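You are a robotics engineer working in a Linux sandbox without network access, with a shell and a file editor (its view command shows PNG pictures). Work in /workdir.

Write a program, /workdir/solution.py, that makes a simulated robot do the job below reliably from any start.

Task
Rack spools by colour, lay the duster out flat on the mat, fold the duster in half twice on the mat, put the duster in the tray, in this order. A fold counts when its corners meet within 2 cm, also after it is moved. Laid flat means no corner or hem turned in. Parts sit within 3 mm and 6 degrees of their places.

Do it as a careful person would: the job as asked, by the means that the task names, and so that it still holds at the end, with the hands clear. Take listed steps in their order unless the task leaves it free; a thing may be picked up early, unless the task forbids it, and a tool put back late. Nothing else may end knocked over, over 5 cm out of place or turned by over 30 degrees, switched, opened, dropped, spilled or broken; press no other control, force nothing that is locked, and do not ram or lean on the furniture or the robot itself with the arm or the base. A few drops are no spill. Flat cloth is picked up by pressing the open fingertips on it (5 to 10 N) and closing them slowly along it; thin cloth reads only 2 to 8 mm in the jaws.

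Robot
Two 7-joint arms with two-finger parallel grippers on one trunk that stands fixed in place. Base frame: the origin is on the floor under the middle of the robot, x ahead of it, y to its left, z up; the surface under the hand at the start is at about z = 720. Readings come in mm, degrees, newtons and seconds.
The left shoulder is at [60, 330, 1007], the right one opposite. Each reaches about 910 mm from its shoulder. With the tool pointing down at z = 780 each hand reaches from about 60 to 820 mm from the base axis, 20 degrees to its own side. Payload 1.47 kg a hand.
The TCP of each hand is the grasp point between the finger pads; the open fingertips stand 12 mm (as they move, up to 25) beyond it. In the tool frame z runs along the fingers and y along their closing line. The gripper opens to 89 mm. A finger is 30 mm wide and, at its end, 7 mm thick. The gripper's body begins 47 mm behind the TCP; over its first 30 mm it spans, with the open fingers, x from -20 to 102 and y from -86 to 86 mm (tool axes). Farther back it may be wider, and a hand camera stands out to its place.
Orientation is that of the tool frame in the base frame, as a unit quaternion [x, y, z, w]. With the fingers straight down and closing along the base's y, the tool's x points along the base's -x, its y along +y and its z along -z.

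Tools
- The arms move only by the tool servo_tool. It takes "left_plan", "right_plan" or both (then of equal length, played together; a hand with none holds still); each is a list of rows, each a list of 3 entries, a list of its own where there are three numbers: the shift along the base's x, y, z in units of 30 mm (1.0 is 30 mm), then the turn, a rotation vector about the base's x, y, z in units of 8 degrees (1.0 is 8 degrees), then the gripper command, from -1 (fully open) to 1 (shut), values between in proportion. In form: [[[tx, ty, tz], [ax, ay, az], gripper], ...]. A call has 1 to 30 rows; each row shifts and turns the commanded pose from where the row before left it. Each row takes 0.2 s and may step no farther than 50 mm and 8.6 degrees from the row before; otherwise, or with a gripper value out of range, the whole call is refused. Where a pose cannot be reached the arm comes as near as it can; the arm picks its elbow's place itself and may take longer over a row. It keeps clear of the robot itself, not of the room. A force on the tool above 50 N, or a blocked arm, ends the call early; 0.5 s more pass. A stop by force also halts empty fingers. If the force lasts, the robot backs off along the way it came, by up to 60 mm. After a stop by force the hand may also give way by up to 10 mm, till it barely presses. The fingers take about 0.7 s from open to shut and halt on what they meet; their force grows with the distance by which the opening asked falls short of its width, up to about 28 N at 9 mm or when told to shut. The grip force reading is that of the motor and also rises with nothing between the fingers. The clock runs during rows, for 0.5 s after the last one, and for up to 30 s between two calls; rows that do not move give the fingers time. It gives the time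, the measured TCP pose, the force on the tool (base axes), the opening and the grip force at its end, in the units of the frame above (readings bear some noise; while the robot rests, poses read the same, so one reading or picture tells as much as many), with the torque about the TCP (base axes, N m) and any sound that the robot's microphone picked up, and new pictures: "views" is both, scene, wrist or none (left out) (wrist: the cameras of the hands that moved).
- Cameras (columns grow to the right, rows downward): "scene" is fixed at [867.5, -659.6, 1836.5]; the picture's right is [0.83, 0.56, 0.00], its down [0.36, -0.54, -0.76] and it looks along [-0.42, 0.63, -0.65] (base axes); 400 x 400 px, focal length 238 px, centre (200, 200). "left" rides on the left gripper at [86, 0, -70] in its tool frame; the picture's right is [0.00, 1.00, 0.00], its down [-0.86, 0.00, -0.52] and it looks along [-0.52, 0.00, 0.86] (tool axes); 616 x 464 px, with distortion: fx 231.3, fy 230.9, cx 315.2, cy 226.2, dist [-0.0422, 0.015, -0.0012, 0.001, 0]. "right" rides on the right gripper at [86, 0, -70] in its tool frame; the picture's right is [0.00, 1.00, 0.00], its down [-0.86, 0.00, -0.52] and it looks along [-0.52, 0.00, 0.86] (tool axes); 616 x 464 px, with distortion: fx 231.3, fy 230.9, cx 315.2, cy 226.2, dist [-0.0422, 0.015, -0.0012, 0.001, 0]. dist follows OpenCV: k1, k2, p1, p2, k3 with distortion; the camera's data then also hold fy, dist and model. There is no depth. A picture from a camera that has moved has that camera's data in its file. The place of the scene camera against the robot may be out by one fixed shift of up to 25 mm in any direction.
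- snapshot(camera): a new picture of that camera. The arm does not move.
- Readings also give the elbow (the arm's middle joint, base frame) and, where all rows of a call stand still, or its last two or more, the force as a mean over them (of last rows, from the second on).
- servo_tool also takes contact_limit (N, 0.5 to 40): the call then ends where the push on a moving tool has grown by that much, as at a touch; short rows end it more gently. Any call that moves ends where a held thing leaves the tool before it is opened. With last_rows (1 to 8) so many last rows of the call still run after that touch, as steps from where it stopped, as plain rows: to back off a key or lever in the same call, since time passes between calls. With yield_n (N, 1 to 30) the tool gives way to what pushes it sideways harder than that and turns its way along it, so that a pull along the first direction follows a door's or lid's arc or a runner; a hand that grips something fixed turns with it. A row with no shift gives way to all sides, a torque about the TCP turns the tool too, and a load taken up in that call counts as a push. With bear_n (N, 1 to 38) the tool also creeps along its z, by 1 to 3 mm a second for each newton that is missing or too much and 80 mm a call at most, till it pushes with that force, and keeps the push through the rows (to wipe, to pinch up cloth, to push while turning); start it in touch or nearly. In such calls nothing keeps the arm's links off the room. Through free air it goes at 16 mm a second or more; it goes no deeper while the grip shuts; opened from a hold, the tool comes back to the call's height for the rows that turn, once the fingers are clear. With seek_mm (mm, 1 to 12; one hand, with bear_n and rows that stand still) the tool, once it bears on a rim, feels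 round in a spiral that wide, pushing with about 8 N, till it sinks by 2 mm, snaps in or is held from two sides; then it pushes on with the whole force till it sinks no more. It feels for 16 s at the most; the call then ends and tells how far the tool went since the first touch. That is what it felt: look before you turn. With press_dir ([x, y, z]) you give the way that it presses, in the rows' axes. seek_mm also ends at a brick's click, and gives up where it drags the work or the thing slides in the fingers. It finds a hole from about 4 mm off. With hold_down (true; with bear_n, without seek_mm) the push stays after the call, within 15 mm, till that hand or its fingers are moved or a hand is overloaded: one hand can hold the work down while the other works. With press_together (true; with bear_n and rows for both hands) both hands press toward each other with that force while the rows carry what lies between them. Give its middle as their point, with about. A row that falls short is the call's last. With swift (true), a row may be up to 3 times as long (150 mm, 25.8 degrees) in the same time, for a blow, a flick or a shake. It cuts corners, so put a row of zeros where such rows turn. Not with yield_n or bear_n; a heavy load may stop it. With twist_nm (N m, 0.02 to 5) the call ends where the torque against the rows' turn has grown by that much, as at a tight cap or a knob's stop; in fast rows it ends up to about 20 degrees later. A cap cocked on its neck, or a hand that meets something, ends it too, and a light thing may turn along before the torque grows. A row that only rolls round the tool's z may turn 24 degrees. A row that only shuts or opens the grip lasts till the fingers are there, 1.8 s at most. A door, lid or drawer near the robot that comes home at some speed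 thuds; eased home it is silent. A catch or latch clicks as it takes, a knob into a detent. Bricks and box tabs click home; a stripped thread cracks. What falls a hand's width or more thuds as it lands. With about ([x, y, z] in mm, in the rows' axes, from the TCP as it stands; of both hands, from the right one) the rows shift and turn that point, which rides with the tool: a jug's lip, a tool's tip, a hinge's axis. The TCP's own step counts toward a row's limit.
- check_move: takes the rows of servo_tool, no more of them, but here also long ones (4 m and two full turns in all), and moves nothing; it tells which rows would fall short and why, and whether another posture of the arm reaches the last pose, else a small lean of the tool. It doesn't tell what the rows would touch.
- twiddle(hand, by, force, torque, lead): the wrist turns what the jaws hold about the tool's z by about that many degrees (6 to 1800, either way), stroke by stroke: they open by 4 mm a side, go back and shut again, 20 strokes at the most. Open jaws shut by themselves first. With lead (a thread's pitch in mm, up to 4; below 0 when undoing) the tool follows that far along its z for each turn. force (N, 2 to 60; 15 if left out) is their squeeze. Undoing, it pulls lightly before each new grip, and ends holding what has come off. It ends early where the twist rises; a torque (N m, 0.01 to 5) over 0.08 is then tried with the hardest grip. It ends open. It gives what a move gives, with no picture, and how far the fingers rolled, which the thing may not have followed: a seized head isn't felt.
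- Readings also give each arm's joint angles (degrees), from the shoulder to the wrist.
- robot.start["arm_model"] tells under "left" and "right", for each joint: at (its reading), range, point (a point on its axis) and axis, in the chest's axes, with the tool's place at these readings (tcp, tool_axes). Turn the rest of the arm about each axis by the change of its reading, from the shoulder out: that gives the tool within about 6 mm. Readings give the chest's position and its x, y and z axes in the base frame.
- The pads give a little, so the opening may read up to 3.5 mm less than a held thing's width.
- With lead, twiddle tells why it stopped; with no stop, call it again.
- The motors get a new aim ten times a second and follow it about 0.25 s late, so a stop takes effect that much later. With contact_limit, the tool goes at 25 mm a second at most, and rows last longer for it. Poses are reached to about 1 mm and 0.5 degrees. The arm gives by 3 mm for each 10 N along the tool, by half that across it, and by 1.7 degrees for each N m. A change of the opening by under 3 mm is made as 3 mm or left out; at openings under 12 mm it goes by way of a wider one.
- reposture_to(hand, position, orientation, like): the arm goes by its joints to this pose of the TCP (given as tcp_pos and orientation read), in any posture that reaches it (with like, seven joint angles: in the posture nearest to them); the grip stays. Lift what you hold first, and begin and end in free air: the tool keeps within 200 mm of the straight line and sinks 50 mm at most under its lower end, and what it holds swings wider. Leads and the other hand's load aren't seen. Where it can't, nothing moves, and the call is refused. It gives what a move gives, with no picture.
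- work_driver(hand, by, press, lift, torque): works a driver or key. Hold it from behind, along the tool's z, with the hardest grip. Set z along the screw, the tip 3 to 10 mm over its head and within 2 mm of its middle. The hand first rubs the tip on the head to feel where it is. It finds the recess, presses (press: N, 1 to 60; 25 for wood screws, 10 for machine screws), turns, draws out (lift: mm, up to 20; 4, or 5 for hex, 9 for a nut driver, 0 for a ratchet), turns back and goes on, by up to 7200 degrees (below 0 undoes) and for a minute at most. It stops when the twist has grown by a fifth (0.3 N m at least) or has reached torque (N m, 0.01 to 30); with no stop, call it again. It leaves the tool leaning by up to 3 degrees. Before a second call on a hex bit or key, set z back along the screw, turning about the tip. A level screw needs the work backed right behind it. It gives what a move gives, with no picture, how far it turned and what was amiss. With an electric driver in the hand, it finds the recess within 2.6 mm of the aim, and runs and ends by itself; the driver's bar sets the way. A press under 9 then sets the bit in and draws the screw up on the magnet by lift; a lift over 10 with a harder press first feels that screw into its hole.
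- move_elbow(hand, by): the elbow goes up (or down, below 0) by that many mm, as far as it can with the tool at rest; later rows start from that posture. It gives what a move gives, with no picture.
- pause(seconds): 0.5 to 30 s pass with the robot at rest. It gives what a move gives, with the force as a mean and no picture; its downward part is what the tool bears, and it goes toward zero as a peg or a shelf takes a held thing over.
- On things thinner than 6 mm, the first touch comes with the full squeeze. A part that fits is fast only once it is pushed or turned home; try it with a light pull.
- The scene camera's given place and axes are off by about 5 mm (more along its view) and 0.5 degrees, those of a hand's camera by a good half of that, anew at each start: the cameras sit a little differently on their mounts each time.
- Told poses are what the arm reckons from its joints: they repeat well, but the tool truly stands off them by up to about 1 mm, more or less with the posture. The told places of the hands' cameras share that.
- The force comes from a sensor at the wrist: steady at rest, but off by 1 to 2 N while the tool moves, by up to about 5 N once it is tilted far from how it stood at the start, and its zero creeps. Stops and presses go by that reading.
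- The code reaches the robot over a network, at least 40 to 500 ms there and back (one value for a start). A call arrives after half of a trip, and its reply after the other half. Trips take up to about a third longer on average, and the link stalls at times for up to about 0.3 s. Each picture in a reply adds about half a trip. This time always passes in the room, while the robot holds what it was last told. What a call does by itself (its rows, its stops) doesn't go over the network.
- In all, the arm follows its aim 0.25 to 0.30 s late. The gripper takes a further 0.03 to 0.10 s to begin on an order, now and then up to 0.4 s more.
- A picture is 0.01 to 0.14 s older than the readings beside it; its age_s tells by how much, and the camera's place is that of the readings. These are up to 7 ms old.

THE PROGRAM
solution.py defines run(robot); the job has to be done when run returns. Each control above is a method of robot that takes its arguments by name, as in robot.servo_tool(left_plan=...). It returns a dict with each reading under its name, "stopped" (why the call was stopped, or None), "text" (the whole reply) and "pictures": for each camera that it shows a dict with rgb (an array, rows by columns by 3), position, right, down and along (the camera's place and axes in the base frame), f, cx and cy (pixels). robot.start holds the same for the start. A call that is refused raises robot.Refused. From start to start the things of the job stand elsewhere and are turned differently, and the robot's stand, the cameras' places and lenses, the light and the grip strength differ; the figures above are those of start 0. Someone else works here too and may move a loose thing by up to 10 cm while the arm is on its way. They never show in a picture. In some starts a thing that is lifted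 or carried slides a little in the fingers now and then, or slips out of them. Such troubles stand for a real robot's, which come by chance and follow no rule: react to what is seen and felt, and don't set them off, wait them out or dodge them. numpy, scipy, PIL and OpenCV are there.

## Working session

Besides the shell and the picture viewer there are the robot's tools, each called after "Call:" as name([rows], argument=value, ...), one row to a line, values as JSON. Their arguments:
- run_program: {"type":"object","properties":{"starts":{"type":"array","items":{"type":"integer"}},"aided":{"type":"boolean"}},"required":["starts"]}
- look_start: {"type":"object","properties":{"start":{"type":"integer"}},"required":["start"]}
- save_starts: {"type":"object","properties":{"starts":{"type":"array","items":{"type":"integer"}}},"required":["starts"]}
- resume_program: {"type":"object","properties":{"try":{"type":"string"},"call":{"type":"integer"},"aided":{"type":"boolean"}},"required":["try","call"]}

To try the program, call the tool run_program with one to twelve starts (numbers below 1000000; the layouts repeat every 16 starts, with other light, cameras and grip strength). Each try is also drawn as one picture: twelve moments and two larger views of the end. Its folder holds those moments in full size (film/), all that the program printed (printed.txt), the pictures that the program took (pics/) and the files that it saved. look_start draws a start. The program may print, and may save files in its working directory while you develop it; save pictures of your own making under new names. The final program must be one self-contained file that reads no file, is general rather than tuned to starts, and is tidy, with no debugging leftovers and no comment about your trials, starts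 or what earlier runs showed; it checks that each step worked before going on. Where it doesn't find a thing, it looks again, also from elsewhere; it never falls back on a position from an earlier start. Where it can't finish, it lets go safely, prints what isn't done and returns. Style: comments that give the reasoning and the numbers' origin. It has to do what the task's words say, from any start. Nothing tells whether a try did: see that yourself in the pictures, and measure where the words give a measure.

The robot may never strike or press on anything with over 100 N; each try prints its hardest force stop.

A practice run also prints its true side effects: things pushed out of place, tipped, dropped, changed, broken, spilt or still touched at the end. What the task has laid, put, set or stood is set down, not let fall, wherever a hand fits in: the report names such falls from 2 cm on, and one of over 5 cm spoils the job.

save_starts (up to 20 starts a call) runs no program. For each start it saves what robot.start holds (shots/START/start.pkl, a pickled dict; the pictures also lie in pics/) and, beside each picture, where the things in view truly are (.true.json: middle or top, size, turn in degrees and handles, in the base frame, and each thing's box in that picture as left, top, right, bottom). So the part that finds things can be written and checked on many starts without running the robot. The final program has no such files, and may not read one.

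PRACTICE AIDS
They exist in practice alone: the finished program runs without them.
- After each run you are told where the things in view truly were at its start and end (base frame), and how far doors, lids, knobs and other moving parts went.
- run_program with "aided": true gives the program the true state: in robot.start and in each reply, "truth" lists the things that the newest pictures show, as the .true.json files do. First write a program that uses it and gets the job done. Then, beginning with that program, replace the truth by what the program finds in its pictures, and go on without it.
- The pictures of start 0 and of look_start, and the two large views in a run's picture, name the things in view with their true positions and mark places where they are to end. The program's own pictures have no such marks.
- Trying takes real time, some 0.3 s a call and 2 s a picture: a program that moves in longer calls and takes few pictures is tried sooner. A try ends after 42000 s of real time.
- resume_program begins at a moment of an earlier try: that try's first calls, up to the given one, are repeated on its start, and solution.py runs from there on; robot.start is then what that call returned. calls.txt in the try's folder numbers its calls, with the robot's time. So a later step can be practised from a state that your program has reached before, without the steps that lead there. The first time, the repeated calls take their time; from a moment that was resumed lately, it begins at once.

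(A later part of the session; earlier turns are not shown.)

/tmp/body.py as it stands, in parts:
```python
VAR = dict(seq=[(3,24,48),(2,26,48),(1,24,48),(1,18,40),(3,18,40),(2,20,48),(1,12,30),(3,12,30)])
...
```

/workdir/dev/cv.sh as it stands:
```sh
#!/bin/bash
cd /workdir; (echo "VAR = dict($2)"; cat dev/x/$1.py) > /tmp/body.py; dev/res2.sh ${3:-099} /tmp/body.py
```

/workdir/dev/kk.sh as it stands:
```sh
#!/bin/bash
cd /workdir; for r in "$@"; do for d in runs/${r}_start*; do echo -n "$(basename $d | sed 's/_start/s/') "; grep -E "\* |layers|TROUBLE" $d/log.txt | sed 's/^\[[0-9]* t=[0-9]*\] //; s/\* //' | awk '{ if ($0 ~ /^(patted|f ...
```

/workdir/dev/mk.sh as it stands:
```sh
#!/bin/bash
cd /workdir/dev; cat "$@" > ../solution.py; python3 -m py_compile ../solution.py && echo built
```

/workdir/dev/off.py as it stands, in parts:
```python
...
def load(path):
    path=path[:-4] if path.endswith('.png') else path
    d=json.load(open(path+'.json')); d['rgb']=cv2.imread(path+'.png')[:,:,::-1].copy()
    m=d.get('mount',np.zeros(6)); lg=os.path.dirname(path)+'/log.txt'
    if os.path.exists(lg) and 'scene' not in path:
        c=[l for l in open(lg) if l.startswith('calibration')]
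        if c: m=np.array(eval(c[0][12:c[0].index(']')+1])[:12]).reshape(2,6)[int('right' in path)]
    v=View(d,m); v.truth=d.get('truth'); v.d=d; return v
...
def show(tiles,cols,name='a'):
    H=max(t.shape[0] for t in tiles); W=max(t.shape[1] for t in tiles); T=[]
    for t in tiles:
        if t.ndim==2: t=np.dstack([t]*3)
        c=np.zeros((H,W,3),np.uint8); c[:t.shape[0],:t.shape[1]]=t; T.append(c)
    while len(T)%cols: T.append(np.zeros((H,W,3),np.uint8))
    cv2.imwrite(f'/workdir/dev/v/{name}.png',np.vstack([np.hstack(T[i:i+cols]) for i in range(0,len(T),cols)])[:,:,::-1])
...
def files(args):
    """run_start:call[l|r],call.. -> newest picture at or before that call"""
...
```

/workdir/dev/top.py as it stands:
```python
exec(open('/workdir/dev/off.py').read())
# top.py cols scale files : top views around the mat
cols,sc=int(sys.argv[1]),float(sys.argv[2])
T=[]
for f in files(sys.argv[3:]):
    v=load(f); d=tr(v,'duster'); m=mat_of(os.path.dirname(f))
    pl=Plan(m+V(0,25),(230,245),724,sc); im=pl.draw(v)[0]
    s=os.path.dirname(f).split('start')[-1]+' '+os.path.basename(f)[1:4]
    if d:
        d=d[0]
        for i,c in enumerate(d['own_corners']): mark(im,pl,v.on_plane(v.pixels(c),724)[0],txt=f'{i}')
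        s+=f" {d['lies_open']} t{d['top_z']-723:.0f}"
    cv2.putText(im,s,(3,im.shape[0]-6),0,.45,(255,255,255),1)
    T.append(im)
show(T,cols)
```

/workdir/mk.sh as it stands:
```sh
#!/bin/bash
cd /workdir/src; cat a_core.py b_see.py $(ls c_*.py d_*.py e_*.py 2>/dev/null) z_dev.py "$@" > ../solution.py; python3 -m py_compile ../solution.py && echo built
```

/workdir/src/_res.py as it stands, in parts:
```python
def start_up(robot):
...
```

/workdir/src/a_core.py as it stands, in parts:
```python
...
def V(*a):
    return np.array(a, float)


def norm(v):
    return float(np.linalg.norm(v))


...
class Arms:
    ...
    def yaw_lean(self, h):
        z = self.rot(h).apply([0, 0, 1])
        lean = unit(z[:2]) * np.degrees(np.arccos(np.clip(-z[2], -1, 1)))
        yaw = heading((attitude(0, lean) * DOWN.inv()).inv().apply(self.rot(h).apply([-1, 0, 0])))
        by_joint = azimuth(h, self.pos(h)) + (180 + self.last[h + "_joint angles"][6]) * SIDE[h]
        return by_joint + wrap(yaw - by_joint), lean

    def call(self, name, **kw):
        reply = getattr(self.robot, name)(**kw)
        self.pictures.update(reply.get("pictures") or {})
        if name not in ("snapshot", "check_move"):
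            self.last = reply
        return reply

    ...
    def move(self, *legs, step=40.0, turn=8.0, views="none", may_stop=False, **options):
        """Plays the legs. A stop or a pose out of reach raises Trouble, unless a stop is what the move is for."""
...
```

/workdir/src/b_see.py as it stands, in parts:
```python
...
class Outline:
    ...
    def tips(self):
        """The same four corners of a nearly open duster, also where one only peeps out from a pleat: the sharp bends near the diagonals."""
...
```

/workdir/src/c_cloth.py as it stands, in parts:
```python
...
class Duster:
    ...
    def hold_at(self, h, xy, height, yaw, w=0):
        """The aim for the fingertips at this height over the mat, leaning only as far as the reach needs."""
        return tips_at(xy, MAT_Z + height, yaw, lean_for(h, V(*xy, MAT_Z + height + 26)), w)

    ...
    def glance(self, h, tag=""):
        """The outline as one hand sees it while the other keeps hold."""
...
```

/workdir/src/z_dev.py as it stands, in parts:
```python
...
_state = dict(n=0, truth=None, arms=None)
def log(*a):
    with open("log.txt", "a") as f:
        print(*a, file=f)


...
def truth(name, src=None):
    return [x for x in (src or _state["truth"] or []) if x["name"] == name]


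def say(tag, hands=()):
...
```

View /workdir/dev/v/a.png

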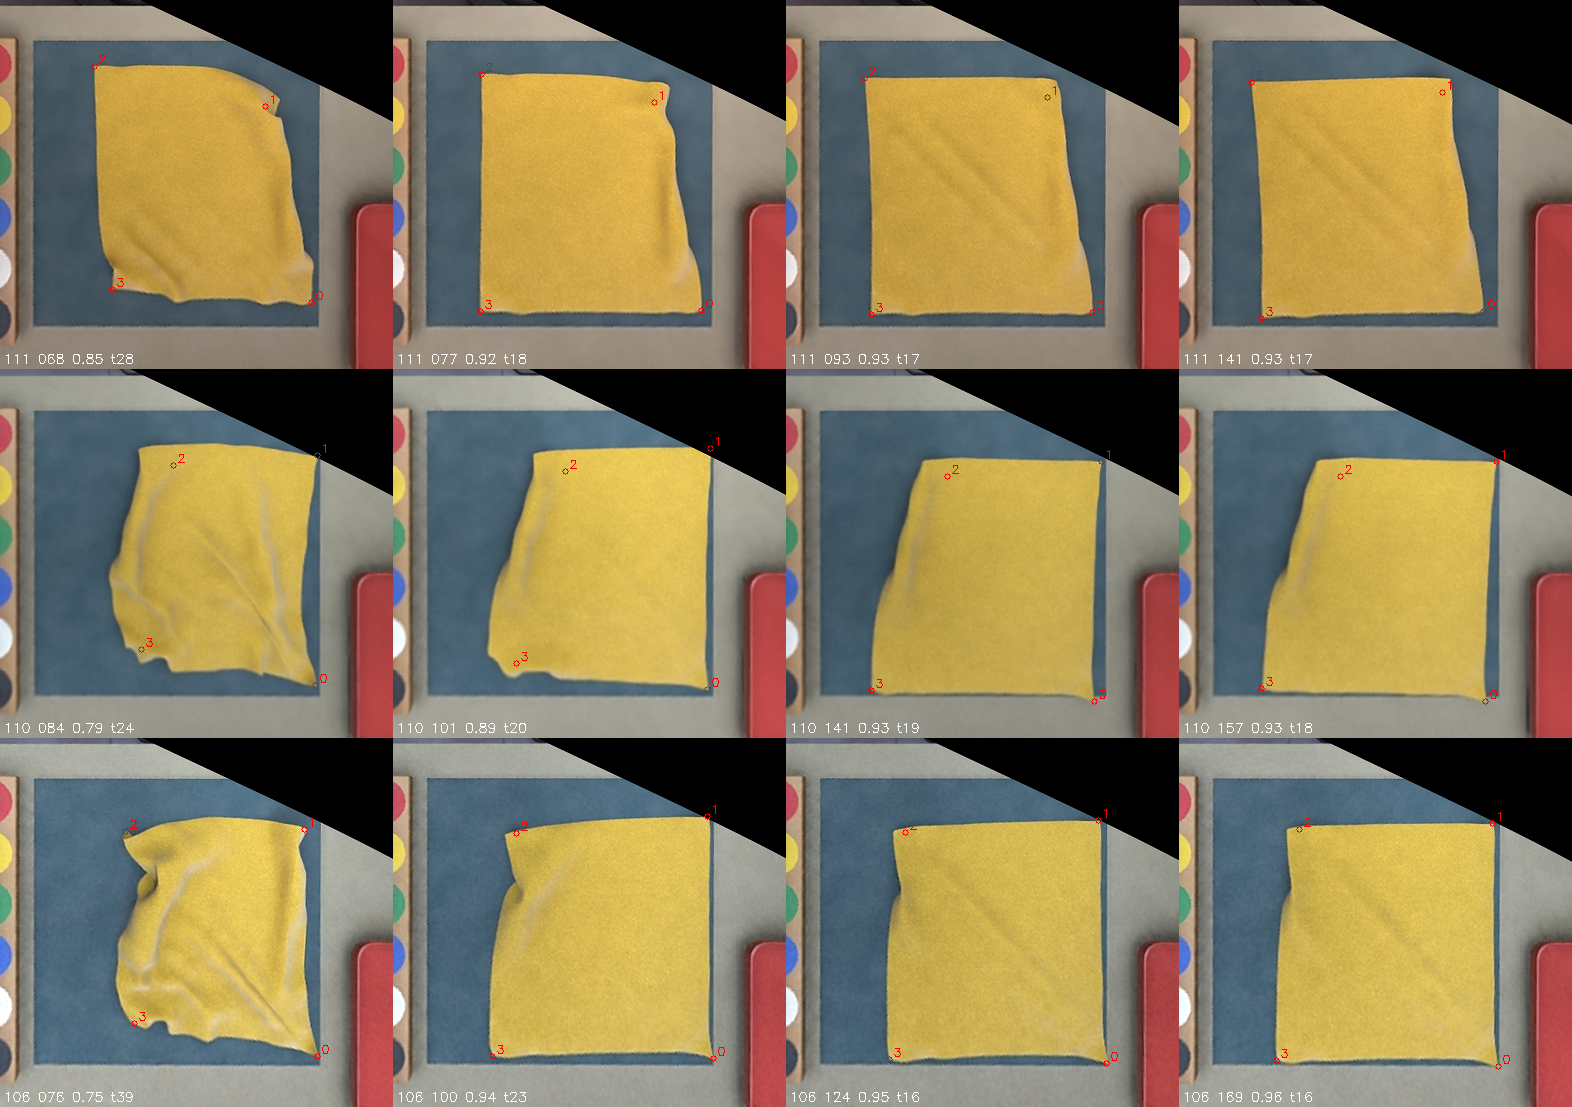

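```bash
cd /workdir; for s in 104 106 110 111 114 118; do echo == $s; grep -E "drawn|pinch w48|taut|hanging|laid|smooth 0" runs/127_start$s/log.txt | sed 's/F\[[^]]*\]//g' | awk '/drawn/{f=1} f' | head -7 | cut -c1-170; done; cat dev/raw.py
```

```text
== 104
[50 t=136] drawn area 38.3 open 0.52 top 755 [[466,258,755],[629,45,726],[499,-124,736],[664,112,724]]
[55 t=151] pinch w48 | r [633, 107, 750] y-80 l-1,6  g2.3
[57 t=157] taut | l [488, 180, 1070] y216 l60,-4  g2.3 | r [498, -61, 1041] y-90 l2,45  g2.3
[61 t=167] hanging open 0.13 top 1081 [[494,186,1081],[506,213,796],[524,-57,759],[503,-33,1016]]
[65 t=175] laid open 0.89 top 754 [[751,179,754],[476,202,724],[459,-76,724],[717,-49,723]]
[71 t=192] LOOK smooth 0 area 71.4 open 0.91 top 742 [[762,180,738],[476,202,724],[459,-76,724],[730,-64,724]]
== 106
[57 t=145] drawn area 31.5 open 0.43 top 755 [[465,102,755],[600,-111,731],[498,-272,730],[620,-55,724]]
[62 t=158] pinch w48 | r [595, -48, 749] y-67 l0,-0  g2.3
[64 t=164] taut | l [487, 31, 1070] y224 l60,-3  g2.3 | r [499, -185, 1045] y-68 l2,45  g2.3
[68 t=173] hanging open 0.14 top 1076 [[491,33,1076],[531,32,802],[531,-170,772],[504,-170,1026]]
[72 t=181] laid open 0.72 top 763 [[733,18,762],[485,34,731],[486,-189,724],[711,-172,731]]
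[77 t=199] LOOK smooth 0 area 57.4 open 0.75 top 762 [[753,39,744],[484,33,728],[486,-189,724],[726,-178,724]]
[187 t=436] pinch w48 | r [750, -196, 749] y-133 l-0,1  g2.3
== 110
[58 t=167] drawn area 31.9 open 0.44 top 755 [[467,150,755],[593,-74,724],[474,-216,724],[614,0,724]]
[65 t=180] drawn area 34.5 open 0.46 top 755 [[468,150,755],[593,-74,724],[485,-198,724],[630,17,724]]
[70 t=196] pinch w48 | r [616, 23, 749] y-61 l0,0  g2.4
[72 t=202] taut | l [488, 80, 1071] y215 l60,-3  g2.9 | r [497, -133, 1042] y-70 l2,45  g2.4
[76 t=212] hanging open 0.14 top 1076 [[491,79,1076],[529,86,804],[531,-123,770],[499,-110,1008]]
[80 t=221] laid open 0.77 top 755 [[742,75,755],[478,97,730],[490,-79,724],[709,-116,724]]
[86 t=242] LOOK smooth 0 area 62.0 open 0.79 top 747 [[750,85,746],[478,97,730],[490,-79,724],[720,-119,724]]
== 111
[49 t=148] drawn area 40.0 open 0.54 top 753 [[367,214,725],[511,-34,724],[393,-181,729],[551,52,726]]
[54 t=163] pinch w48 | r [521, 51, 749] y-82 l0,1  g2.4
[56 t=169] taut | l [487, 130, 1069] y220 l60,-3  g2.0 | r [497, -107, 1041] y-87 l2,45  g2.4
[60 t=180] hanging open 0.11 top 1068 [[519,137,1067],[519,144,777],[502,-113,759],[503,-79,1016]]
[64 t=190] laid open 0.83 top 751 [[652,135,724],[402,86,724],[352,-128,724],[616,-93,724]]
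[70 t=210] LOOK smooth 0 area 66.5 open 0.85 top 751 [[648,144,724],[402,86,724],[352,-128,724],[631,-105,724]]
[166 t=452] pinch w48 | r [645, -116, 748] y-132 l0,0  g2.4
== 114
[48 t=129] drawn area 36.7 open 0.5 top 747 [[518,169,743],[690,-49,724],[579,-223,730],[712,1,725]]
[53 t=144] pinch w48 | r [683, 2, 749] y-85 l1,0  g2.0
[55 t=150] taut | l [488, 79, 1070] y219 l60,-3  g2.0 | r [497, -164, 1041] y-92 l2,45  g2.0
[59 t=157] hanging open 0.12 top 1076 [[506,86,1076],[514,105,790],[497,-169,761],[513,-133,1013]]
[63 t=166] laid open 0.94 top 760 [[794,76,760],[519,99,726],[503,-178,724],[775,-154,724]]
[68 t=185] LOOK smooth 0 area 75.1 open 0.96 top 738 [[813,83,729],[523,100,726],[505,-176,724],[787,-166,725]]
== 118
[50 t=132] drawn area 38.2 open 0.5 top 749 [[417,454,749],[564,243,725],[399,60,733],[573,278,741]]
[57 t=143] drawn area 38.5 open 0.51 top 753 [[417,453,749],[564,243,724],[406,71,724],[584,289,740]]
[62 t=156] pinch w48 | r [563, 284, 753] y-89 l-1,37  g2.4
[64 t=163] taut | l [489, 385, 1068] y221 l60,-3  g2.0 | r [498, 147, 1041] y-93 l2,45  g2.0
[68 t=173] hanging open 0.13 top 1075 [[496,388,1075],[530,382,799],[488,120,784],[499,169,1023]]
[72 t=181] laid open 0.87 top 747 [[696,378,747],[425,381,724],[410,107,724],[660,161,731]]
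[77 t=194] LOOK smooth 0 area 71.9 open 0.9 top 744 [[701,375,744],[425,381,724],[410,107,724],[662,152,735]]
exec(open('/workdir/dev/off.py').read())
# raw.py cols scale half files : raw picture round the duster's true middle
cols,sc,half=int(sys.argv[1]),float(sys.argv[2]),int(sys.argv[3]); T=[]
for f in files(sys.argv[4:]):
    v=load(f); d=tr(v,'duster')
    c=v.pixels(V(*d[0].get('centre',d[0].get('middle')))) if d else V(308,200)
    x,y=int(np.clip(c[0],half*1.3,v.rgb.shape[1]-half*1.3)),int(np.clip(c[1],half,v.rgb.shape[0]-half))
    im=cv2.resize(v.rgb[y-half:y+half,x-int(half*1.3):x+int(half*1.3)],None,fx=sc,fy=sc,interpolation=cv2.INTER_CUBIC)
    cv2.putText(im,os.path.dirname(f).split('/')[-1].replace('_start','s')+' '+os.path.basename(f)[1:4],(3,15),0,.5,(255,255,255),1)
    T.append(im)
show(T,cols)
```

```bash
cd /workdir; python3 dev/raw.py 4 3 55 127s104:61s 127s106:68s 127s110:76s 127s111:60s 127s104:65s 127s106:72s 127s110:80s 127s111:64s; cp dev/v/a.png dev/v/b.png; python3 dev/top.py 4 1.25 127s104:42r,50r 127s106:50r,57r 127s110:51r,58r,65r 127s111:49r
```

```text
(no output)
```

View /workdir/dev/v/b.png

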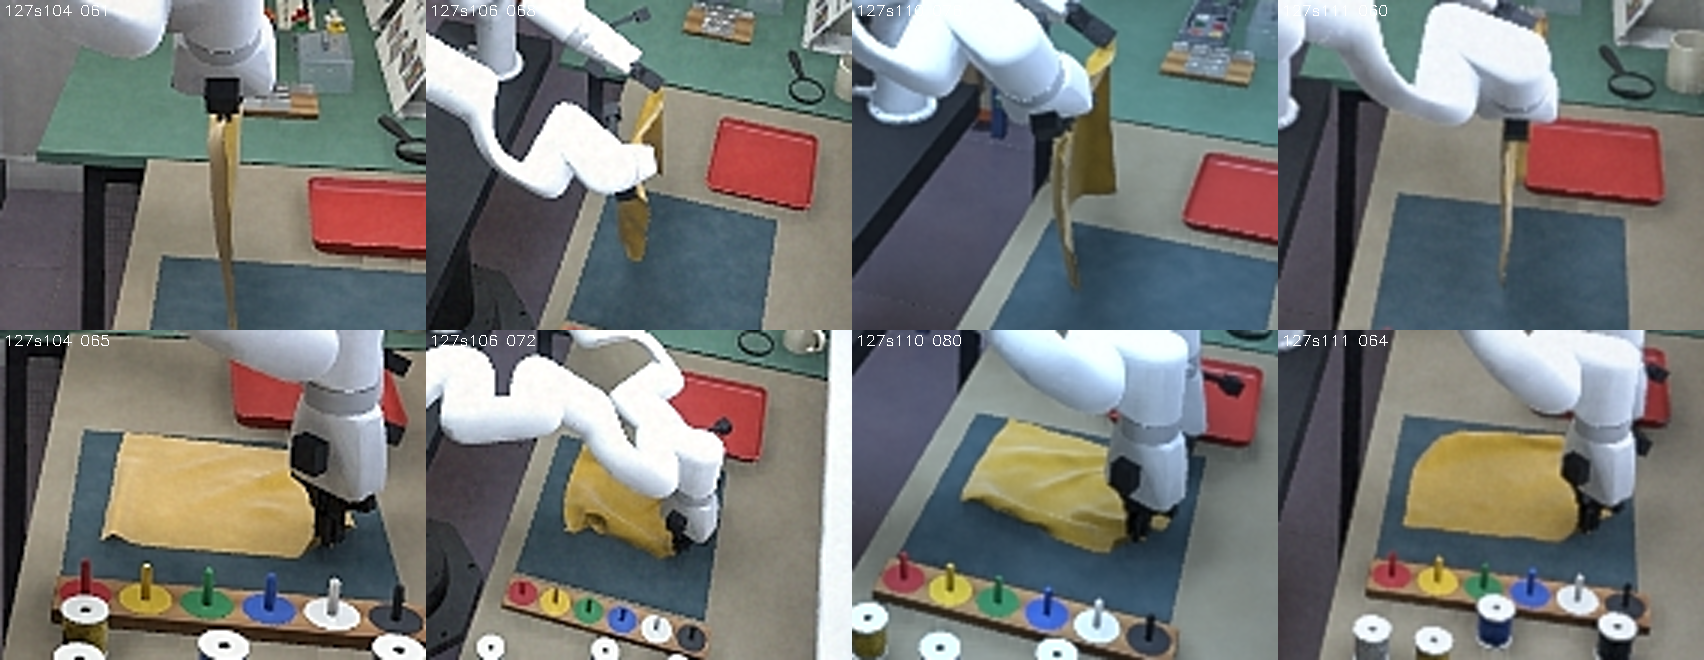

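View /workdir/dev/v/a.png

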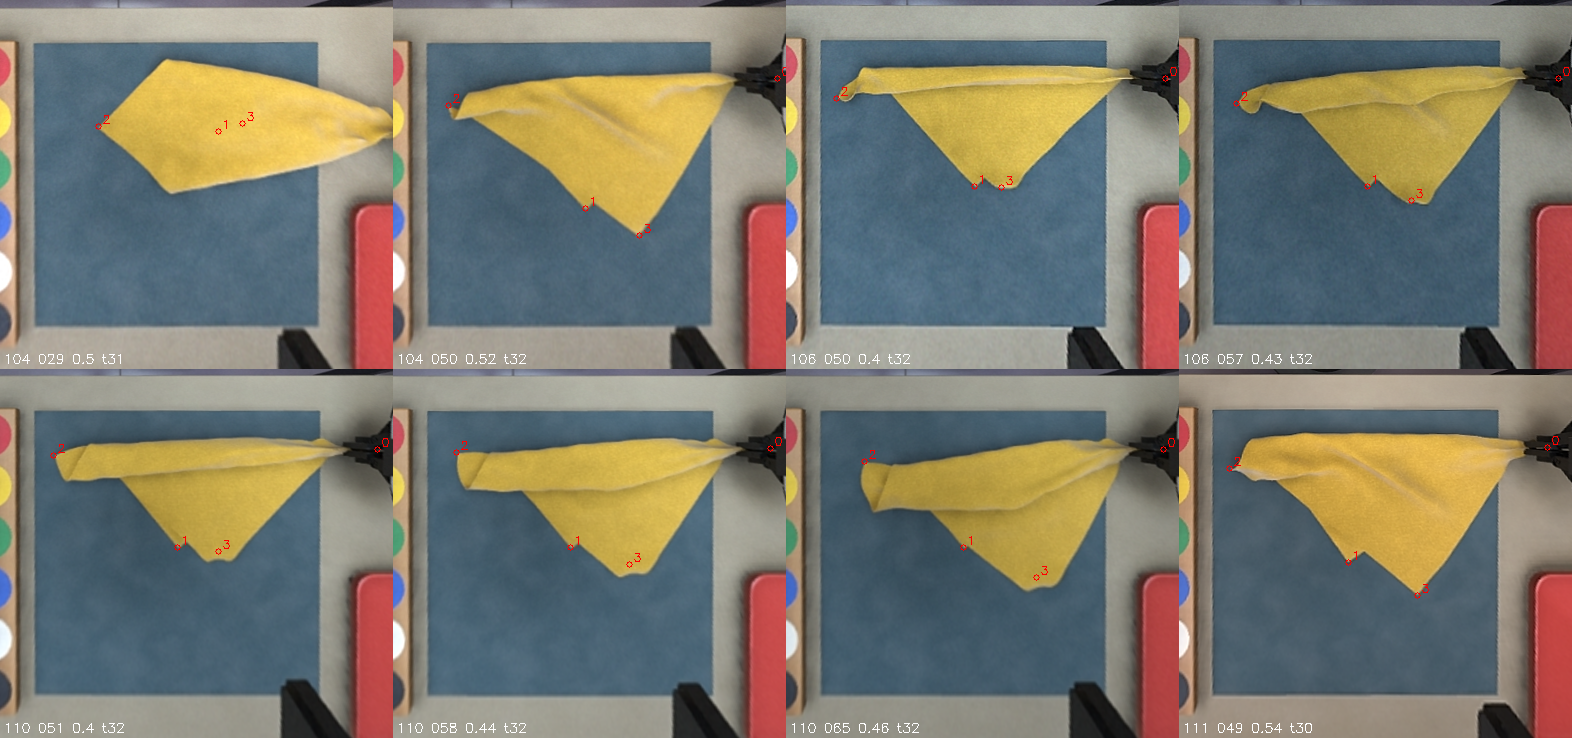

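```bash
cd /workdir; python3 dev/fo.py 122 100 | head -8; grep -n "fold 1" runs/122_start100/log.txt | cut -c1-60; python3 dev/top.py 4 1.25 127s105:81r,91r,98l 127s104:88r 127s105:240r,250r,257l 127s112:152r
```

```text
s100 @87 FLAT [0, 1, 2, 3] sides [294. 272. 292. 273.] diag [395. 406.] z [13  1  1  8] top 13 turn -2.4
       [92 t=218] pinch w56 | l [508, 179, 749] y88 l0,-0  g2.3 | r [504, -63, 749] y-92 l-0,0  g2.8
    @96 fold 1 FL-NL [ 3 16 -1] FR-NR [-24   8   0] NL [398 182 725] NR [433 -89 724]
       [96 t=233] width 274 depth 160 right 152
      X  the first fold is askew 
38:[96 t=233] fold 1 area 42.1 open 0.52 top 747 [[401,198,7
```

View /workdir/dev/v/a.png

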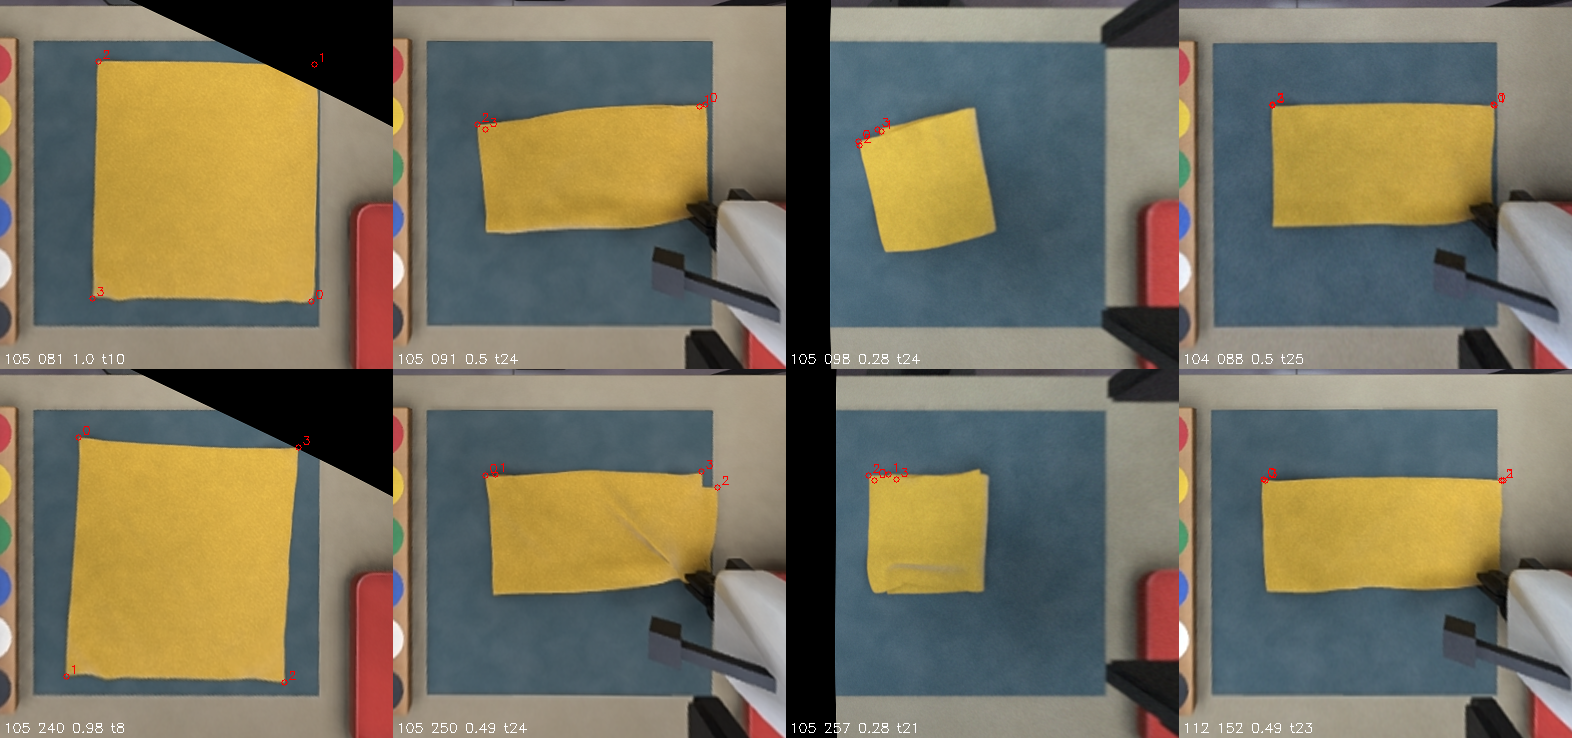

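```bash
cd /workdir; cat > dev/f1s.py <<'E'
import sys,re,glob,numpy as np
for run in sys.argv[1:]:
  for d in sorted(glob.glob(f'runs/{run}_start*'),key=lambda d:int(d.split('start')[-1])):
    s=d.split('start')[-1]; order=None; last=None; n=0
    for l in open(d+'/log.txt'):
        m=re.match(r'\[(\d+) t=\d+\] (.*?) (?:area \S+ )?open (\S+) top (\d+) (\[\[.*\]\])',l)
        if 'FLAT' in l and last is not None:
            c=last; u=c[:,:2]-c[:,:2].mean(0); n+=1
            order=[int(np.argmax(u@w)) for w in ((1,1),(-1,1),(-1,-1),(1,-1))]; flat=c[order]; cur=f"{run}s{s}@{l[1:l.index(' ')]} {order[0]}"
        if 'TROUBLE' in l: order=None
        if order and 'pinch w5' in l:
            for h,x,y,g in re.findall(r'\| (\w) \[(-?\d+), (-?\d+), \d+\].*? g(\S+)',l):
                a,b=(flat[1],flat[0]) if h=='l' else (flat[2],flat[3]); u=(b-a)[:2]; Ln=np.linalg.norm(u); u=u/Ln; e=np.array([float(x),float(y)])-(a+b)[:2]/2
                cur+=f" {h}({e@u:+.0f},{abs(e@[-u[1],u[0]]):.0f},L{Ln:.0f},g{g})"
        if m:
            c=last=np.array(eval(m.group(5)))
            if order and m.group(2).startswith('fold 1'):
                c=c[order]; cur+=f" | L{(c[0]-c[1]).tolist()} R{(c[3]-c[2]).tolist()} dx{c[2][0]-c[1][0]}".replace(', ',',')
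        if order and 'width' in l: print(cur,l.split('] ')[1].strip().replace('width ','').replace('depth ','').replace('right ','')); order=None
E
python3 dev/f1s.py 119 122 127
```

```text
119s80@293 0 l(+2,21,L296,g2.4) r(+3,17,L292,g2.4) | L[8,2,0] R[7,3,4] dx3 271 151 140
119s81@145 0 l(+2,16,L294,g2.3) r(+2,17,L298,g2.3) | L[5,1,0] R[11,1,0] dx-1 271 150 150
119s82@175 0 l(+1,17,L295,g2.3) r(+3,19,L294,g2.3) | L[10,4,-7] R[6,5,0] dx4 273 153 148
119s83@363 1 l(+1,18,L277,g2.3) r(-1,18,L271,g2.3) | L[3,1,0] R[3,2,-8] dx2 292 140 138
119s84@163 0 l(+1,16,L295,g2.5) r(-1,17,L297,g2.5) | L[8,1,-3] R[3,4,0] dx0 274 151 147
119s85@137 0 l(+2,16,L298,g2.7) r(+2,19,L296,g1.6) r(+0,19,L296,g3.5) | L[9,18,-2] R[-26,16,0] dx40 255 156 152
119s85@242 0 l(+4,12,L294,g2.3) r(+0,17,L286,g2.7) | L[13,-2,-6] R[13,6,-12] dx10 272 152 142
119s86@482 0 l(+3,18,L294,g2.4) r(+4,17,L291,g2.4) | L[10,1,0] R[18,10,-4] dx0 263 148 144
119s87@147 0 l(-2,17,L297,g2.4) r(+2,15,L297,g1.9) | L[8,8,0] R[-5,8,0] dx19 261 147 143
119s88@188 0 l(+3,18,L296,g2.4) r(+3,21,L295,g2.4) | L[3,1,0] R[6,3,0] dx3 266 150 146
119s89@137 0 l(+1,16,L296,g2.4) r(+2,16,L294,g2.7) | L[14,9,0] R[-4,16,0] dx19 274 148 140
119s90@142 0 l(-0,17,L297,g2.6) r(+3,13,L297,g1.9) | L[6,2,0] R[9,6,-1] dx-1 269 153 151
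119s91@810 0 l(-0,17,L297,g2.0) r(+4,13,L290,g2.4) | L[5,2,0] R[24,11,-14] dx0 273 151 150
122s92@79 0 l(+2,16,L295,g2.3) r(+3,16,L286,g2.3) | L[1,1,0] R[0,5,0] dx0 274 150 146
122s93@139 0 l(+2,17,L298,g2.4) r(+3,17,L293,g2.4) | L[0,3,-1] R[1,6,-2] dx1 276 151 147
122s94@266 0 l(+0,12,L288,g8.3) r(+4,15,L292,g2.5) | L[-3,2,-14] R[2,0,-1] dx-5 275 148 145
122s95@78 0 l(+1,16,L294,g2.5) r(+1,12,L296,g2.5) | L[1,-3,-8] R[1,5,0] dx-2 275 153 149
122s96@86 0 l(+1,19,L298,g2.0) r(+3,16,L291,g2.0) | L[0,1,-1] R[1,7,-4] dx-1 279 152 145
122s97@104 0 l(+1,12,L292,g2.4) r(+2,18,L298,g2.4) | L[1,4,-1] R[0,5,-1] dx-1 271 150 146
122s98@127 0 l(+1,21,L294,g2.5) r(+3,16,L294,g2.5) | L[0,-1,-2] R[1,2,-3] dx-2 270 154 149
122s99@93 0 l(+3,17,L275,g2.4) r(+4,17,L272,g2.4) | L[3,0,-1] R[1,1,-5] dx1 290 138 136
122s100@87 0 l(+3,16,L294,g2.3) r(+1,15,L292,g2.8) | L[3,16,-1] R[-24,8,0] dx35 274 160 152
122s101@86 0 l(-0,15,L298,g2.4) r(+1,15,L296,g2.4) | L[0,-1,0] R[2,-1,0] dx-1 277 153 149
122s103@86 0 l(+1,18,L299,g2.6) r(+5,17,L295,g2.6) | L[0,3,-1] R[2,2,0] dx-1 272 150 147
127s104@79 0 l(-0,19,L295,g2.3) r(+2,17,L296,g2.3) | L[-1,-2,0] R[2,0,-4] dx-2 273 151 147
127s105@82 0 l(+0,10,L296,g2.4) r(-0,16,L296,g2.4) | L[-1,11,-6] R[6,10,0] dx24 283 142 133
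127s105@241 2 l(+2,17,L293,g2.4) r(+5,17,L294,g2.4) | L[20,20,0] R[-1,12,-3] dx4 263 151 148
127s106@218 0 l(+2,14,L288,g2.3) r(-2,16,L288,g2.1) | L[0,-2,0] R[-1,4,0] dx2 265 149 142
127s107@78 0 l(+0,17,L293,g2.8) r(+1,16,L293,g2.4) | L[0,1,0] R[-3,-4,-9] dx1 273 148 145
127s108@123 0 l(+0,13,L288,g2.6) r(+4,15,L295,g2.6) | L[9,-3,-1] R[0,0,-3] dx-3 273 150 148
127s109@90 0 l(+3,17,L293,g2.4) r(+1,15,L293,g2.0) | L[1,-1,-1] R[0,-4,-9] dx1 267 151 148
127s110@233 0 l(+2,16,L292,g2.4) r(+3,18,L296,g2.4) | L[-1,3,-10] R[1,3,-1] dx-4 275 150 148
127s112@143 2 l(+2,16,L275,g2.3) r(+2,15,L275,g2.3) | L[0,-1,-1] R[1,2,0] dx-1 293 141 137
127s113@84 0 l(+4,16,L291,g2.5) r(+3,16,L295,g2.5) | L[3,-2,0] R[1,-1,0] dx2 269 150 146
127s114@84 0 l(+0,16,L297,g2.4) r(+4,19,L294,g2.4) | L[0,0,-5] R[4,2,-5] dx-2 274 151 147
127s118@121 0 l(+1,16,L295,g2.4) r(+1,18,L296,g2.0) | L[3,2,0] R[-2,3,0] dx0 274 148 144
```

```bash
cd /workdir; cat dev/res2.sh; cat dev/x/f1.py; sed -n 84,90p runs/127_start105/calls.txt | cut -c1-160
```

```text
#!/bin/bash
# res2.sh RUN body.py : solution for resume_program on any start of that run (calibration picked by the lens)
cd /workdir
python3 - "$@" <<'P'
import sys,re,glob,json
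r,body=sys.argv[1:3]; T={}
for d in glob.glob(f'runs/{r}_start*'):
    L=open(d+'/log.txt').read()
    c=eval(re.search(r'calibration (\[.*?\])',L).group(1)); t=[float(x) for x in re.search(r'\] tray \[(.*?)\]',L).group(1).split()]
    T[int(d.split('start')[-1])]=(c,t,json.load(open(sorted(glob.glob(d+'/p*_scene.json'))[0]))['position']) if glob.glob(d+'/p*_scene.json') else (c,t,[0,0,0])
def key(tr): return tr
T=[(c,t,key(tr)) for c,t,tr in T.values()]
open('src/_res.py','w').write(f'''

def start_up(robot):
    arms = Arms(robot)
    _state["arms"] = arms
    arms.call("snapshot", camera="scene")
    now = V(*arms.pictures["scene"]["position"])
    c, t, _ = min({T}, key=lambda e: norm(now - e[2]))
    q = V(*c)
    log("calibration", q.tolist())
    arms.mount = dict(zip(HANDS, q[:12].reshape(2, 6)))
    cloth = Duster(arms, q[12:])
    cloth.tray = V(*t)
    say(f"tray {{cloth.tray}}")
    arms.rack = [V(cloth.mat[0] + dx, cloth.mat[1] - 230, 790) for dx in (-150, 160)]
    return arms, cloth


def K(tag):
    _state["arms"].call("snapshot", camera="scene")
    d = truth("duster")[0]
    c = np.array(d["own_corners"])
    say(f"* {{tag}} {{np.linalg.norm(c[:, None] - c, axis=2).max():.0f}} top{{d['top_z'] - 723:.0f}} " + str((c - c[np.argmin(c[:, 2])]).round().astype(int).tolist()).replace(" ", ""))
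'''+open(body).read())
P
./mk.sh _res.py


def C(tag):
    _state["arms"].call("snapshot", camera="scene")
    c = np.array(truth("duster")[0]["own_corners"])[_state["order"]]
    say(f"* {tag} " + str((c - c[2]).round().astype(int).tolist()).replace(" ", "") + f" NR{c[2].tolist()}")


def run(robot):
    arms, self = start_up(robot)
    o = self.survey("flat")
    q = o.frame()[0]
    sides = np.linalg.norm(q - np.roll(q, -1, 0), axis=1)
    self.hems = HEMS if sides[0] + sides[2] > sides[1] + sides[3] else HEMS[::-1]
    c = np.array(truth("duster")[0]["own_corners"]); u = c[:, :2] - c[:, :2].mean(0)
    _state["order"] = [int(np.argmax(u @ w)) for w in ((1, 1), (-1, 1), (-1, -1), (1, -1))]
    C("flat " + str(VAR))
    self.take_middles(q)
    half = self.hems[0] / 2 + 2.5
    span = norm((arms.tips(L) - arms.tips(R))[:2])
    back = VAR.get("back", 25)
    def both(run, height):
        return {h: self.hold_at(h, self.mat + V(run - 170 - back, 33 + SIDE[h] * span / 2), height, 90 * SIDE[h]) for h in HANDS}
    self.carry({h: dict(d=V(0, 0, 50)) for h in HANDS}, {h: self.hold_at(h, arms.tips(h)[:2], half + 5, arms.yaw_lean(h)[0]) for h in HANDS},
               both(0, half + 5), {h: {} for h in HANDS} | {"rows": 5}, step=20)
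    angles = np.radians(np.arange(15, 91, 15))
    self.carry(*[both((half - 23) * np.sin(a) + 25 * a, 8 + (half - 23) * np.cos(a)) for a in angles], step=20)
    C("laid")
    self.carry(both(half - 23 + 39 + VAR.get("drag", 60), 8), step=15)
    C("dragged")
    self.sweep_off(R, V(1, 0))
    o = self.glance(R, "fold 1")
    q = o.corners()
    right, left = q[0], q[3]
    v = unit(left - right)
    u = -perp(v)
    grip, yaw = arms.tips(L)[:2], arms.yaw_lean(L)[0]
    radius = (grip - (left + right) / 2) @ v + 2.5
    p = V(self.mat[0] - 190, self.mat[1] - 130, 850)
    arms.travel({R: dict(p=p, yaw=0, lean=(25, 25), w=OPEN)})
    for deg in range(15, 181, 15):
        c, s = direction(deg)
        xy = grip + v * radius * (c - 1) + u * (7 * deg / 180 - radius * s * np.cos(np.radians(25)))
        if deg == 45:
            self.park(R)
        self.carry({L: self.hold_at(L, xy, 8 + radius * s * np.sin(np.radians(25)), yaw + deg)}, step=20, turn=6)
        if deg >= 60:
            C(f"deg {deg}")
    self.sweep_off(L, u)
    self.packet(self.mat + V(-60, -35))
    C("final")
84 205.8 s servo_tool
85 207.7 s servo_tool
86 209.6 s servo_tool
87 217.3 s servo_tool
88 222.7 s servo_tool
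89 226.8 s servo_tool
90 229.8 s servo_tool
```

```bash
cd /workdir; cat > dev/x/w1.py <<'E'


def C(tag):
    _state["arms"].call("snapshot", camera="scene")
    d = truth("duster")[0]
    say(f"* {tag} top{d['top_z'] - 723:.0f} " + str(np.array(d["own_corners"]).round().astype(int).tolist()).replace(" ", ""), [R])


def run(robot):
    arms, self = start_up(robot)
    h, way = R, V(1, 0)
    C("laid " + str(VAR))
    xy, yaw = arms.tips(h)[:2], arms.yaw_lean(h)[0]
    arms.call("snapshot", camera="right")
    arms.move({h: dict(w=VAR.get("w", 30))}, {h: {}}, views="wrist")
    C("open")
    for run, height in VAR.get("path", ((12, 8), (24, 8), (35, 8), (35, 88))):
        arms.move({h: self.hold_at(h, xy + way * run, height, yaw, VAR.get("w", 30))}, step=15, may_stop=True, views="wrist")
        C(f"run {run}")
    self.glance(R, "fold 1")
E
dev/cv.sh w1 "" 127
```

```text
built
```

Call:
resume_program(try="127_start105", call=89, aided=true)

```text
start 105: the program ran to its end; ended at 238 s after 15 calls; force stops 0; side effects: duster is still touched; picture: runs/128_start105/film.png
truly, at the start (base frame, mm): spool middle [570.0, -417.0, 746.0], turned -19.0 degrees; spool middle [474.0, -346.0, 746.0], turned -55.0 degrees; spool middle [717.0, -467.0, 746.0], turned -45.0 degrees; spool middle [600.0, -326.0, 746.0], turned -2.0 degrees; spool middle [454.0, -445.0, 746.0], turned 10.0 degrees; spool middle [667.0, -346.0, 746.0], turned 19.0 degrees; duster middle [468.0, 258.0, 735.0], its own corners [[476.0, 380.0, 721.0], [443.0, 270.0, 721.0], [436.0, 210.0, 731.0], [517.0, 299.0, 721.0]], 33% lying open; mat top [600.0, -25.0, 723.0], turned -90.0 degrees; duster tray top [730.0, 300.0, 724.0], turned -90.0 degrees; spool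 rack middle [605.0, -255.0, 749.0], turned -90.0 degrees
truly, at the end (base frame, mm): spool middle [570.0, -417.0, 746.0], turned -19.0 degrees; spool middle [474.0, -346.0, 746.0], turned -55.0 degrees; spool middle [717.0, -467.0, 746.0], turned -45.0 degrees; spool middle [600.0, -326.0, 746.0], turned -2.0 degrees; spool middle [454.0, -445.0, 746.0], turned 10.0 degrees; spool middle [667.0, -346.0, 746.0], turned 19.0 degrees; duster middle [578.0, 9.0, 726.0], its own corners [[501.0, 142.0, 726.0], [500.0, 138.0, 732.0], [521.0, -135.0, 724.0], [533.0, -132.0, 724.0]], 50% lying open; mat top [600.0, -25.0, 723.0], turned -90.0 degrees; duster tray top [730.0, 300.0, 724.0], turned -90.0 degrees; tray middle [730.0, 300.0, 731.0], turned -90.0 degrees; spool rack middle [605.0, -255.0, 749.0], turned -90.0 degrees
```

```bash
cd /workdir; d=$(ls -d runs/128*); grep -E "\*|fold" $d/log.txt | cut -c1-190; ls $d | grep right.png; cat dev/cu.py
```

```text
[3 t=228] * laid {} top25 [[500,145,726],[500,144,731],[500,-130,724],[521,-130,724]] | r [628, -113, 758] y-90 l-0,0 F[-0.6, 0.0, 0.5] g2.4
[6 t=230] * open top27 [[500,145,726],[500,144,732],[500,-129,724],[521,-130,724]] | r [628, -113, 758] y-90 l-0,0 F[-0.5, -0.4, -0.1] g30.4
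[8 t=231] * run 12 top24 [[500,145,726],[500,144,731],[501,-129,724],[521,-130,724]] | r [640, -113, 756] y-90 l-0,0 F[-0.9, -0.3, 0.0] g30.4
[10 t=232] * run 24 top24 [[500,145,726],[500,142,732],[509,-132,724],[521,-130,724]] | r [652, -114, 756] y-90 l0,0 F[-0.5, 0.3, 0.2] g30.4
[12 t=233] * run 35 top24 [[501,142,726],[500,138,732],[521,-135,724],[533,-132,724]] | r [663, -112, 756] y-90 l-0,0 F[-0.3, -0.4, 0.3] g30.4
[14 t=235] * run 35 top24 [[501,142,726],[500,138,732],[521,-135,724],[533,-132,724]] | r [663, -113, 838] y-90 l0,-0 F[-0.8, 0.2, 0.3] g30.4
[15 t=237] fold 1 area 41.2 open 0.5 top 747 [[501,142,726],[500,138,732],[521,-135,724],[533,-132,724]]
p004_right.png
p005_right.png
p007_right.png
p009_right.png
p011_right.png
p013_right.png
p015_right.png
exec(open('/workdir/dev/off.py').read())
# cu.py cols half scale corner files : raw crops round one corner (0 NR,1 FR,2 FL,3 NL)
cols,half,sc,k=int(sys.argv[1]),int(sys.argv[2]),float(sys.argv[3]),int(sys.argv[4]); T=[]
for f in files(sys.argv[5:]):
    v=load(f); c=np.array(tr(v,'duster')[0]['own_corners']); u=c[:,:2]-c[:,:2].mean(0)
    p=c[int(np.argmax(u@SQUARE[k]))]; px=v.pixels(p)
    im=cv2.getRectSubPix(v.rgb,(2*half,2*half),(float(px[0]),float(px[1])))
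    im=cv2.resize(im,None,fx=sc,fy=sc,interpolation=cv2.INTER_CUBIC); cv2.circle(im,(int(half*sc),)*2,3,(255,0,0),1)
    cv2.putText(im,os.path.basename(f)[1:6]+f' z{p[2]-723:.0f}',(3,15),0,.5,(255,255,255),1); T.append(im)
show(T,cols)
```

```bash
cd /workdir; cat > dev/fg.py <<'E'
exec(open('/workdir/dev/off.py').read())
# fg.py cols scale files : raw crop round the fingers
cols,sc=int(sys.argv[1]),float(sys.argv[2]); T=[]
for f in files(sys.argv[3:]):
    v=load(f); im=cv2.resize(v.rgb[170:350,185:445],None,fx=sc,fy=sc,interpolation=cv2.INTER_CUBIC)
    cv2.putText(im,os.path.dirname(f).split('/')[-1].replace('_start','s')+' '+os.path.basename(f)[1:4],(3,15),0,.5,(255,255,255),1); T.append(im)
show(T,cols)
E
python3 dev/fg.py 3 1.9 128s105:4r,5r,7r,9r,11r,13r
```

```text
(no output)
```

View /workdir/dev/v/a.png

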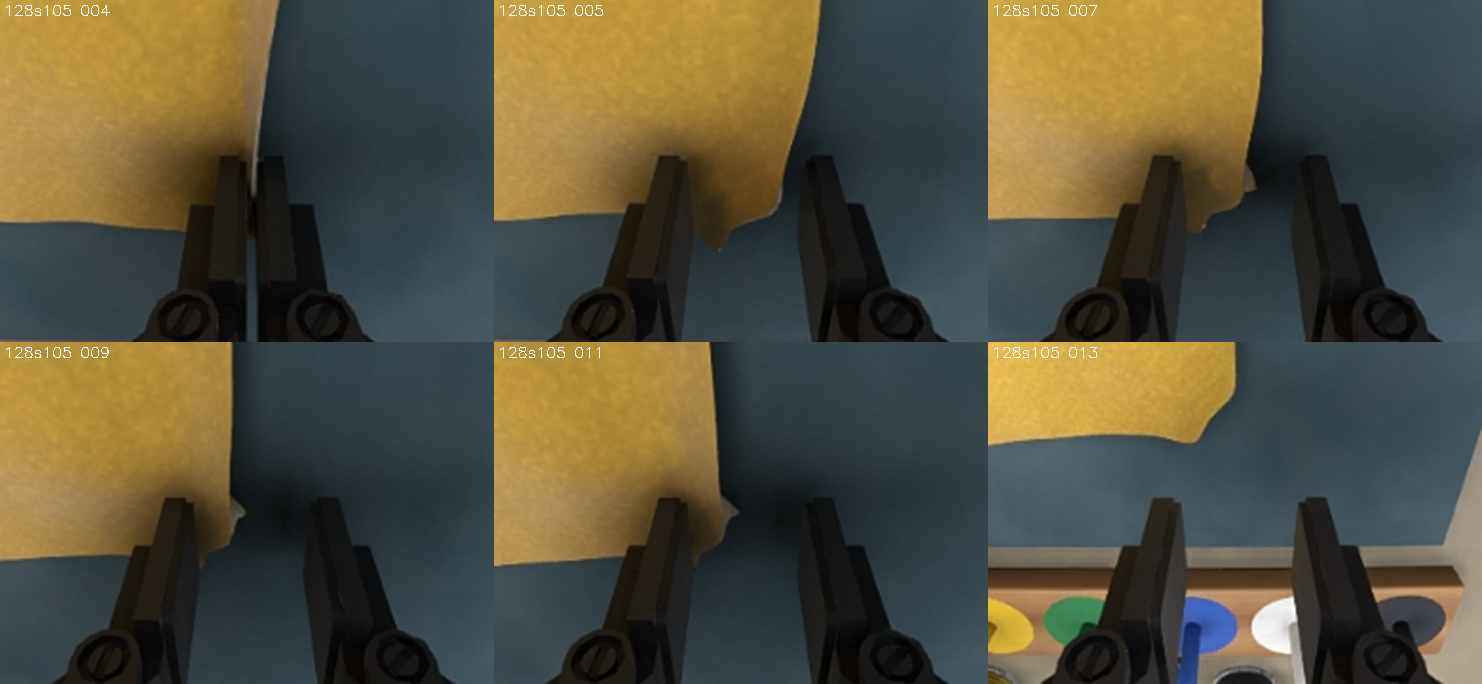

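```bash
cd /workdir; for f in dev/c_cloth_0*.py dev/base.py; do echo $f $(grep -c sweep_off $f); done | tr '\n' ';'; grep -n -A12 "def fold_once" dev/c_cloth_056.py | cut -c1-200
```

```text
dev/c_cloth_056.py 3;dev/c_cloth_065.py 3;dev/c_cloth_070.py 3;dev/c_cloth_071.py 3;dev/c_cloth_072.py 3;dev/c_cloth_081.py 3;dev/c_cloth_085.py 3;dev/c_cloth_086.py 3;dev/c_cloth_087.py 3;dev/c_cloth_088.py 3;dev/c_cloth_089.py 3;dev/c_cloth_090.py 3;dev/c_cloth_096.py 3;dev/c_cloth_099.py 3;dev/base.py 0;
```

```bash
cd /workdir; sed -i 's/, may_stop=True, views="wrist")/, may_stop=True)/' dev/x/w1.py; dev/cv.sh w1 "path=((0,16),(17,16),(24,12),(29,6),(33,3),(33,88))" 127
```

```text
built
```

Call:
resume_program(try="127_start105", call=89, aided=true)

```text
start 105: the program ran to its end; ended at 239 s after 19 calls; force stops 0; side effects: duster is still touched; picture: runs/129_start105/film.png
truly, at the start (base frame, mm): spool middle [570.0, -417.0, 746.0], turned -19.0 degrees; spool middle [474.0, -346.0, 746.0], turned -55.0 degrees; spool middle [717.0, -467.0, 746.0], turned -45.0 degrees; spool middle [600.0, -326.0, 746.0], turned -2.0 degrees; spool middle [454.0, -445.0, 746.0], turned 10.0 degrees; spool middle [667.0, -346.0, 746.0], turned 19.0 degrees; duster middle [468.0, 258.0, 735.0], its own corners [[476.0, 380.0, 721.0], [443.0, 270.0, 721.0], [436.0, 210.0, 731.0], [517.0, 299.0, 721.0]], 33% lying open; mat top [600.0, -25.0, 723.0], turned -90.0 degrees; duster tray top [730.0, 300.0, 724.0], turned -90.0 degrees; spool rack middle [605.0, -255.0, 749.0], turned -90.0 degrees
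truly, at the end (base frame, mm): spool middle [570.0, -417.0, 746.0], turned -19.0 degrees; spool middle [474.0, -346.0, 746.0], turned -55.0 degrees; spool middle [717.0, -467.0, 746.0], turned -45.0 degrees; spool middle [600.0, -326.0, 746.0], turned -2.0 degrees; spool middle [454.0, -445.0, 746.0], turned 10.0 degrees; spool middle [667.0, -346.0, 746.0], turned 19.0 degrees; duster middle [572.0, 9.0, 726.0], its own corners [[500.0, 145.0, 726.0], [500.0, 142.0, 732.0], [509.0, -132.0, 724.0], [521.0, -130.0, 724.0]], 50% lying open; mat top [600.0, -25.0, 723.0], turned -90.0 degrees; duster tray top [730.0, 300.0, 724.0], turned -90.0 degrees; tray middle [730.0, 300.0, 731.0], turned -90.0 degrees; spool rack middle [605.0, -255.0, 749.0], turned -90.0 degrees
```

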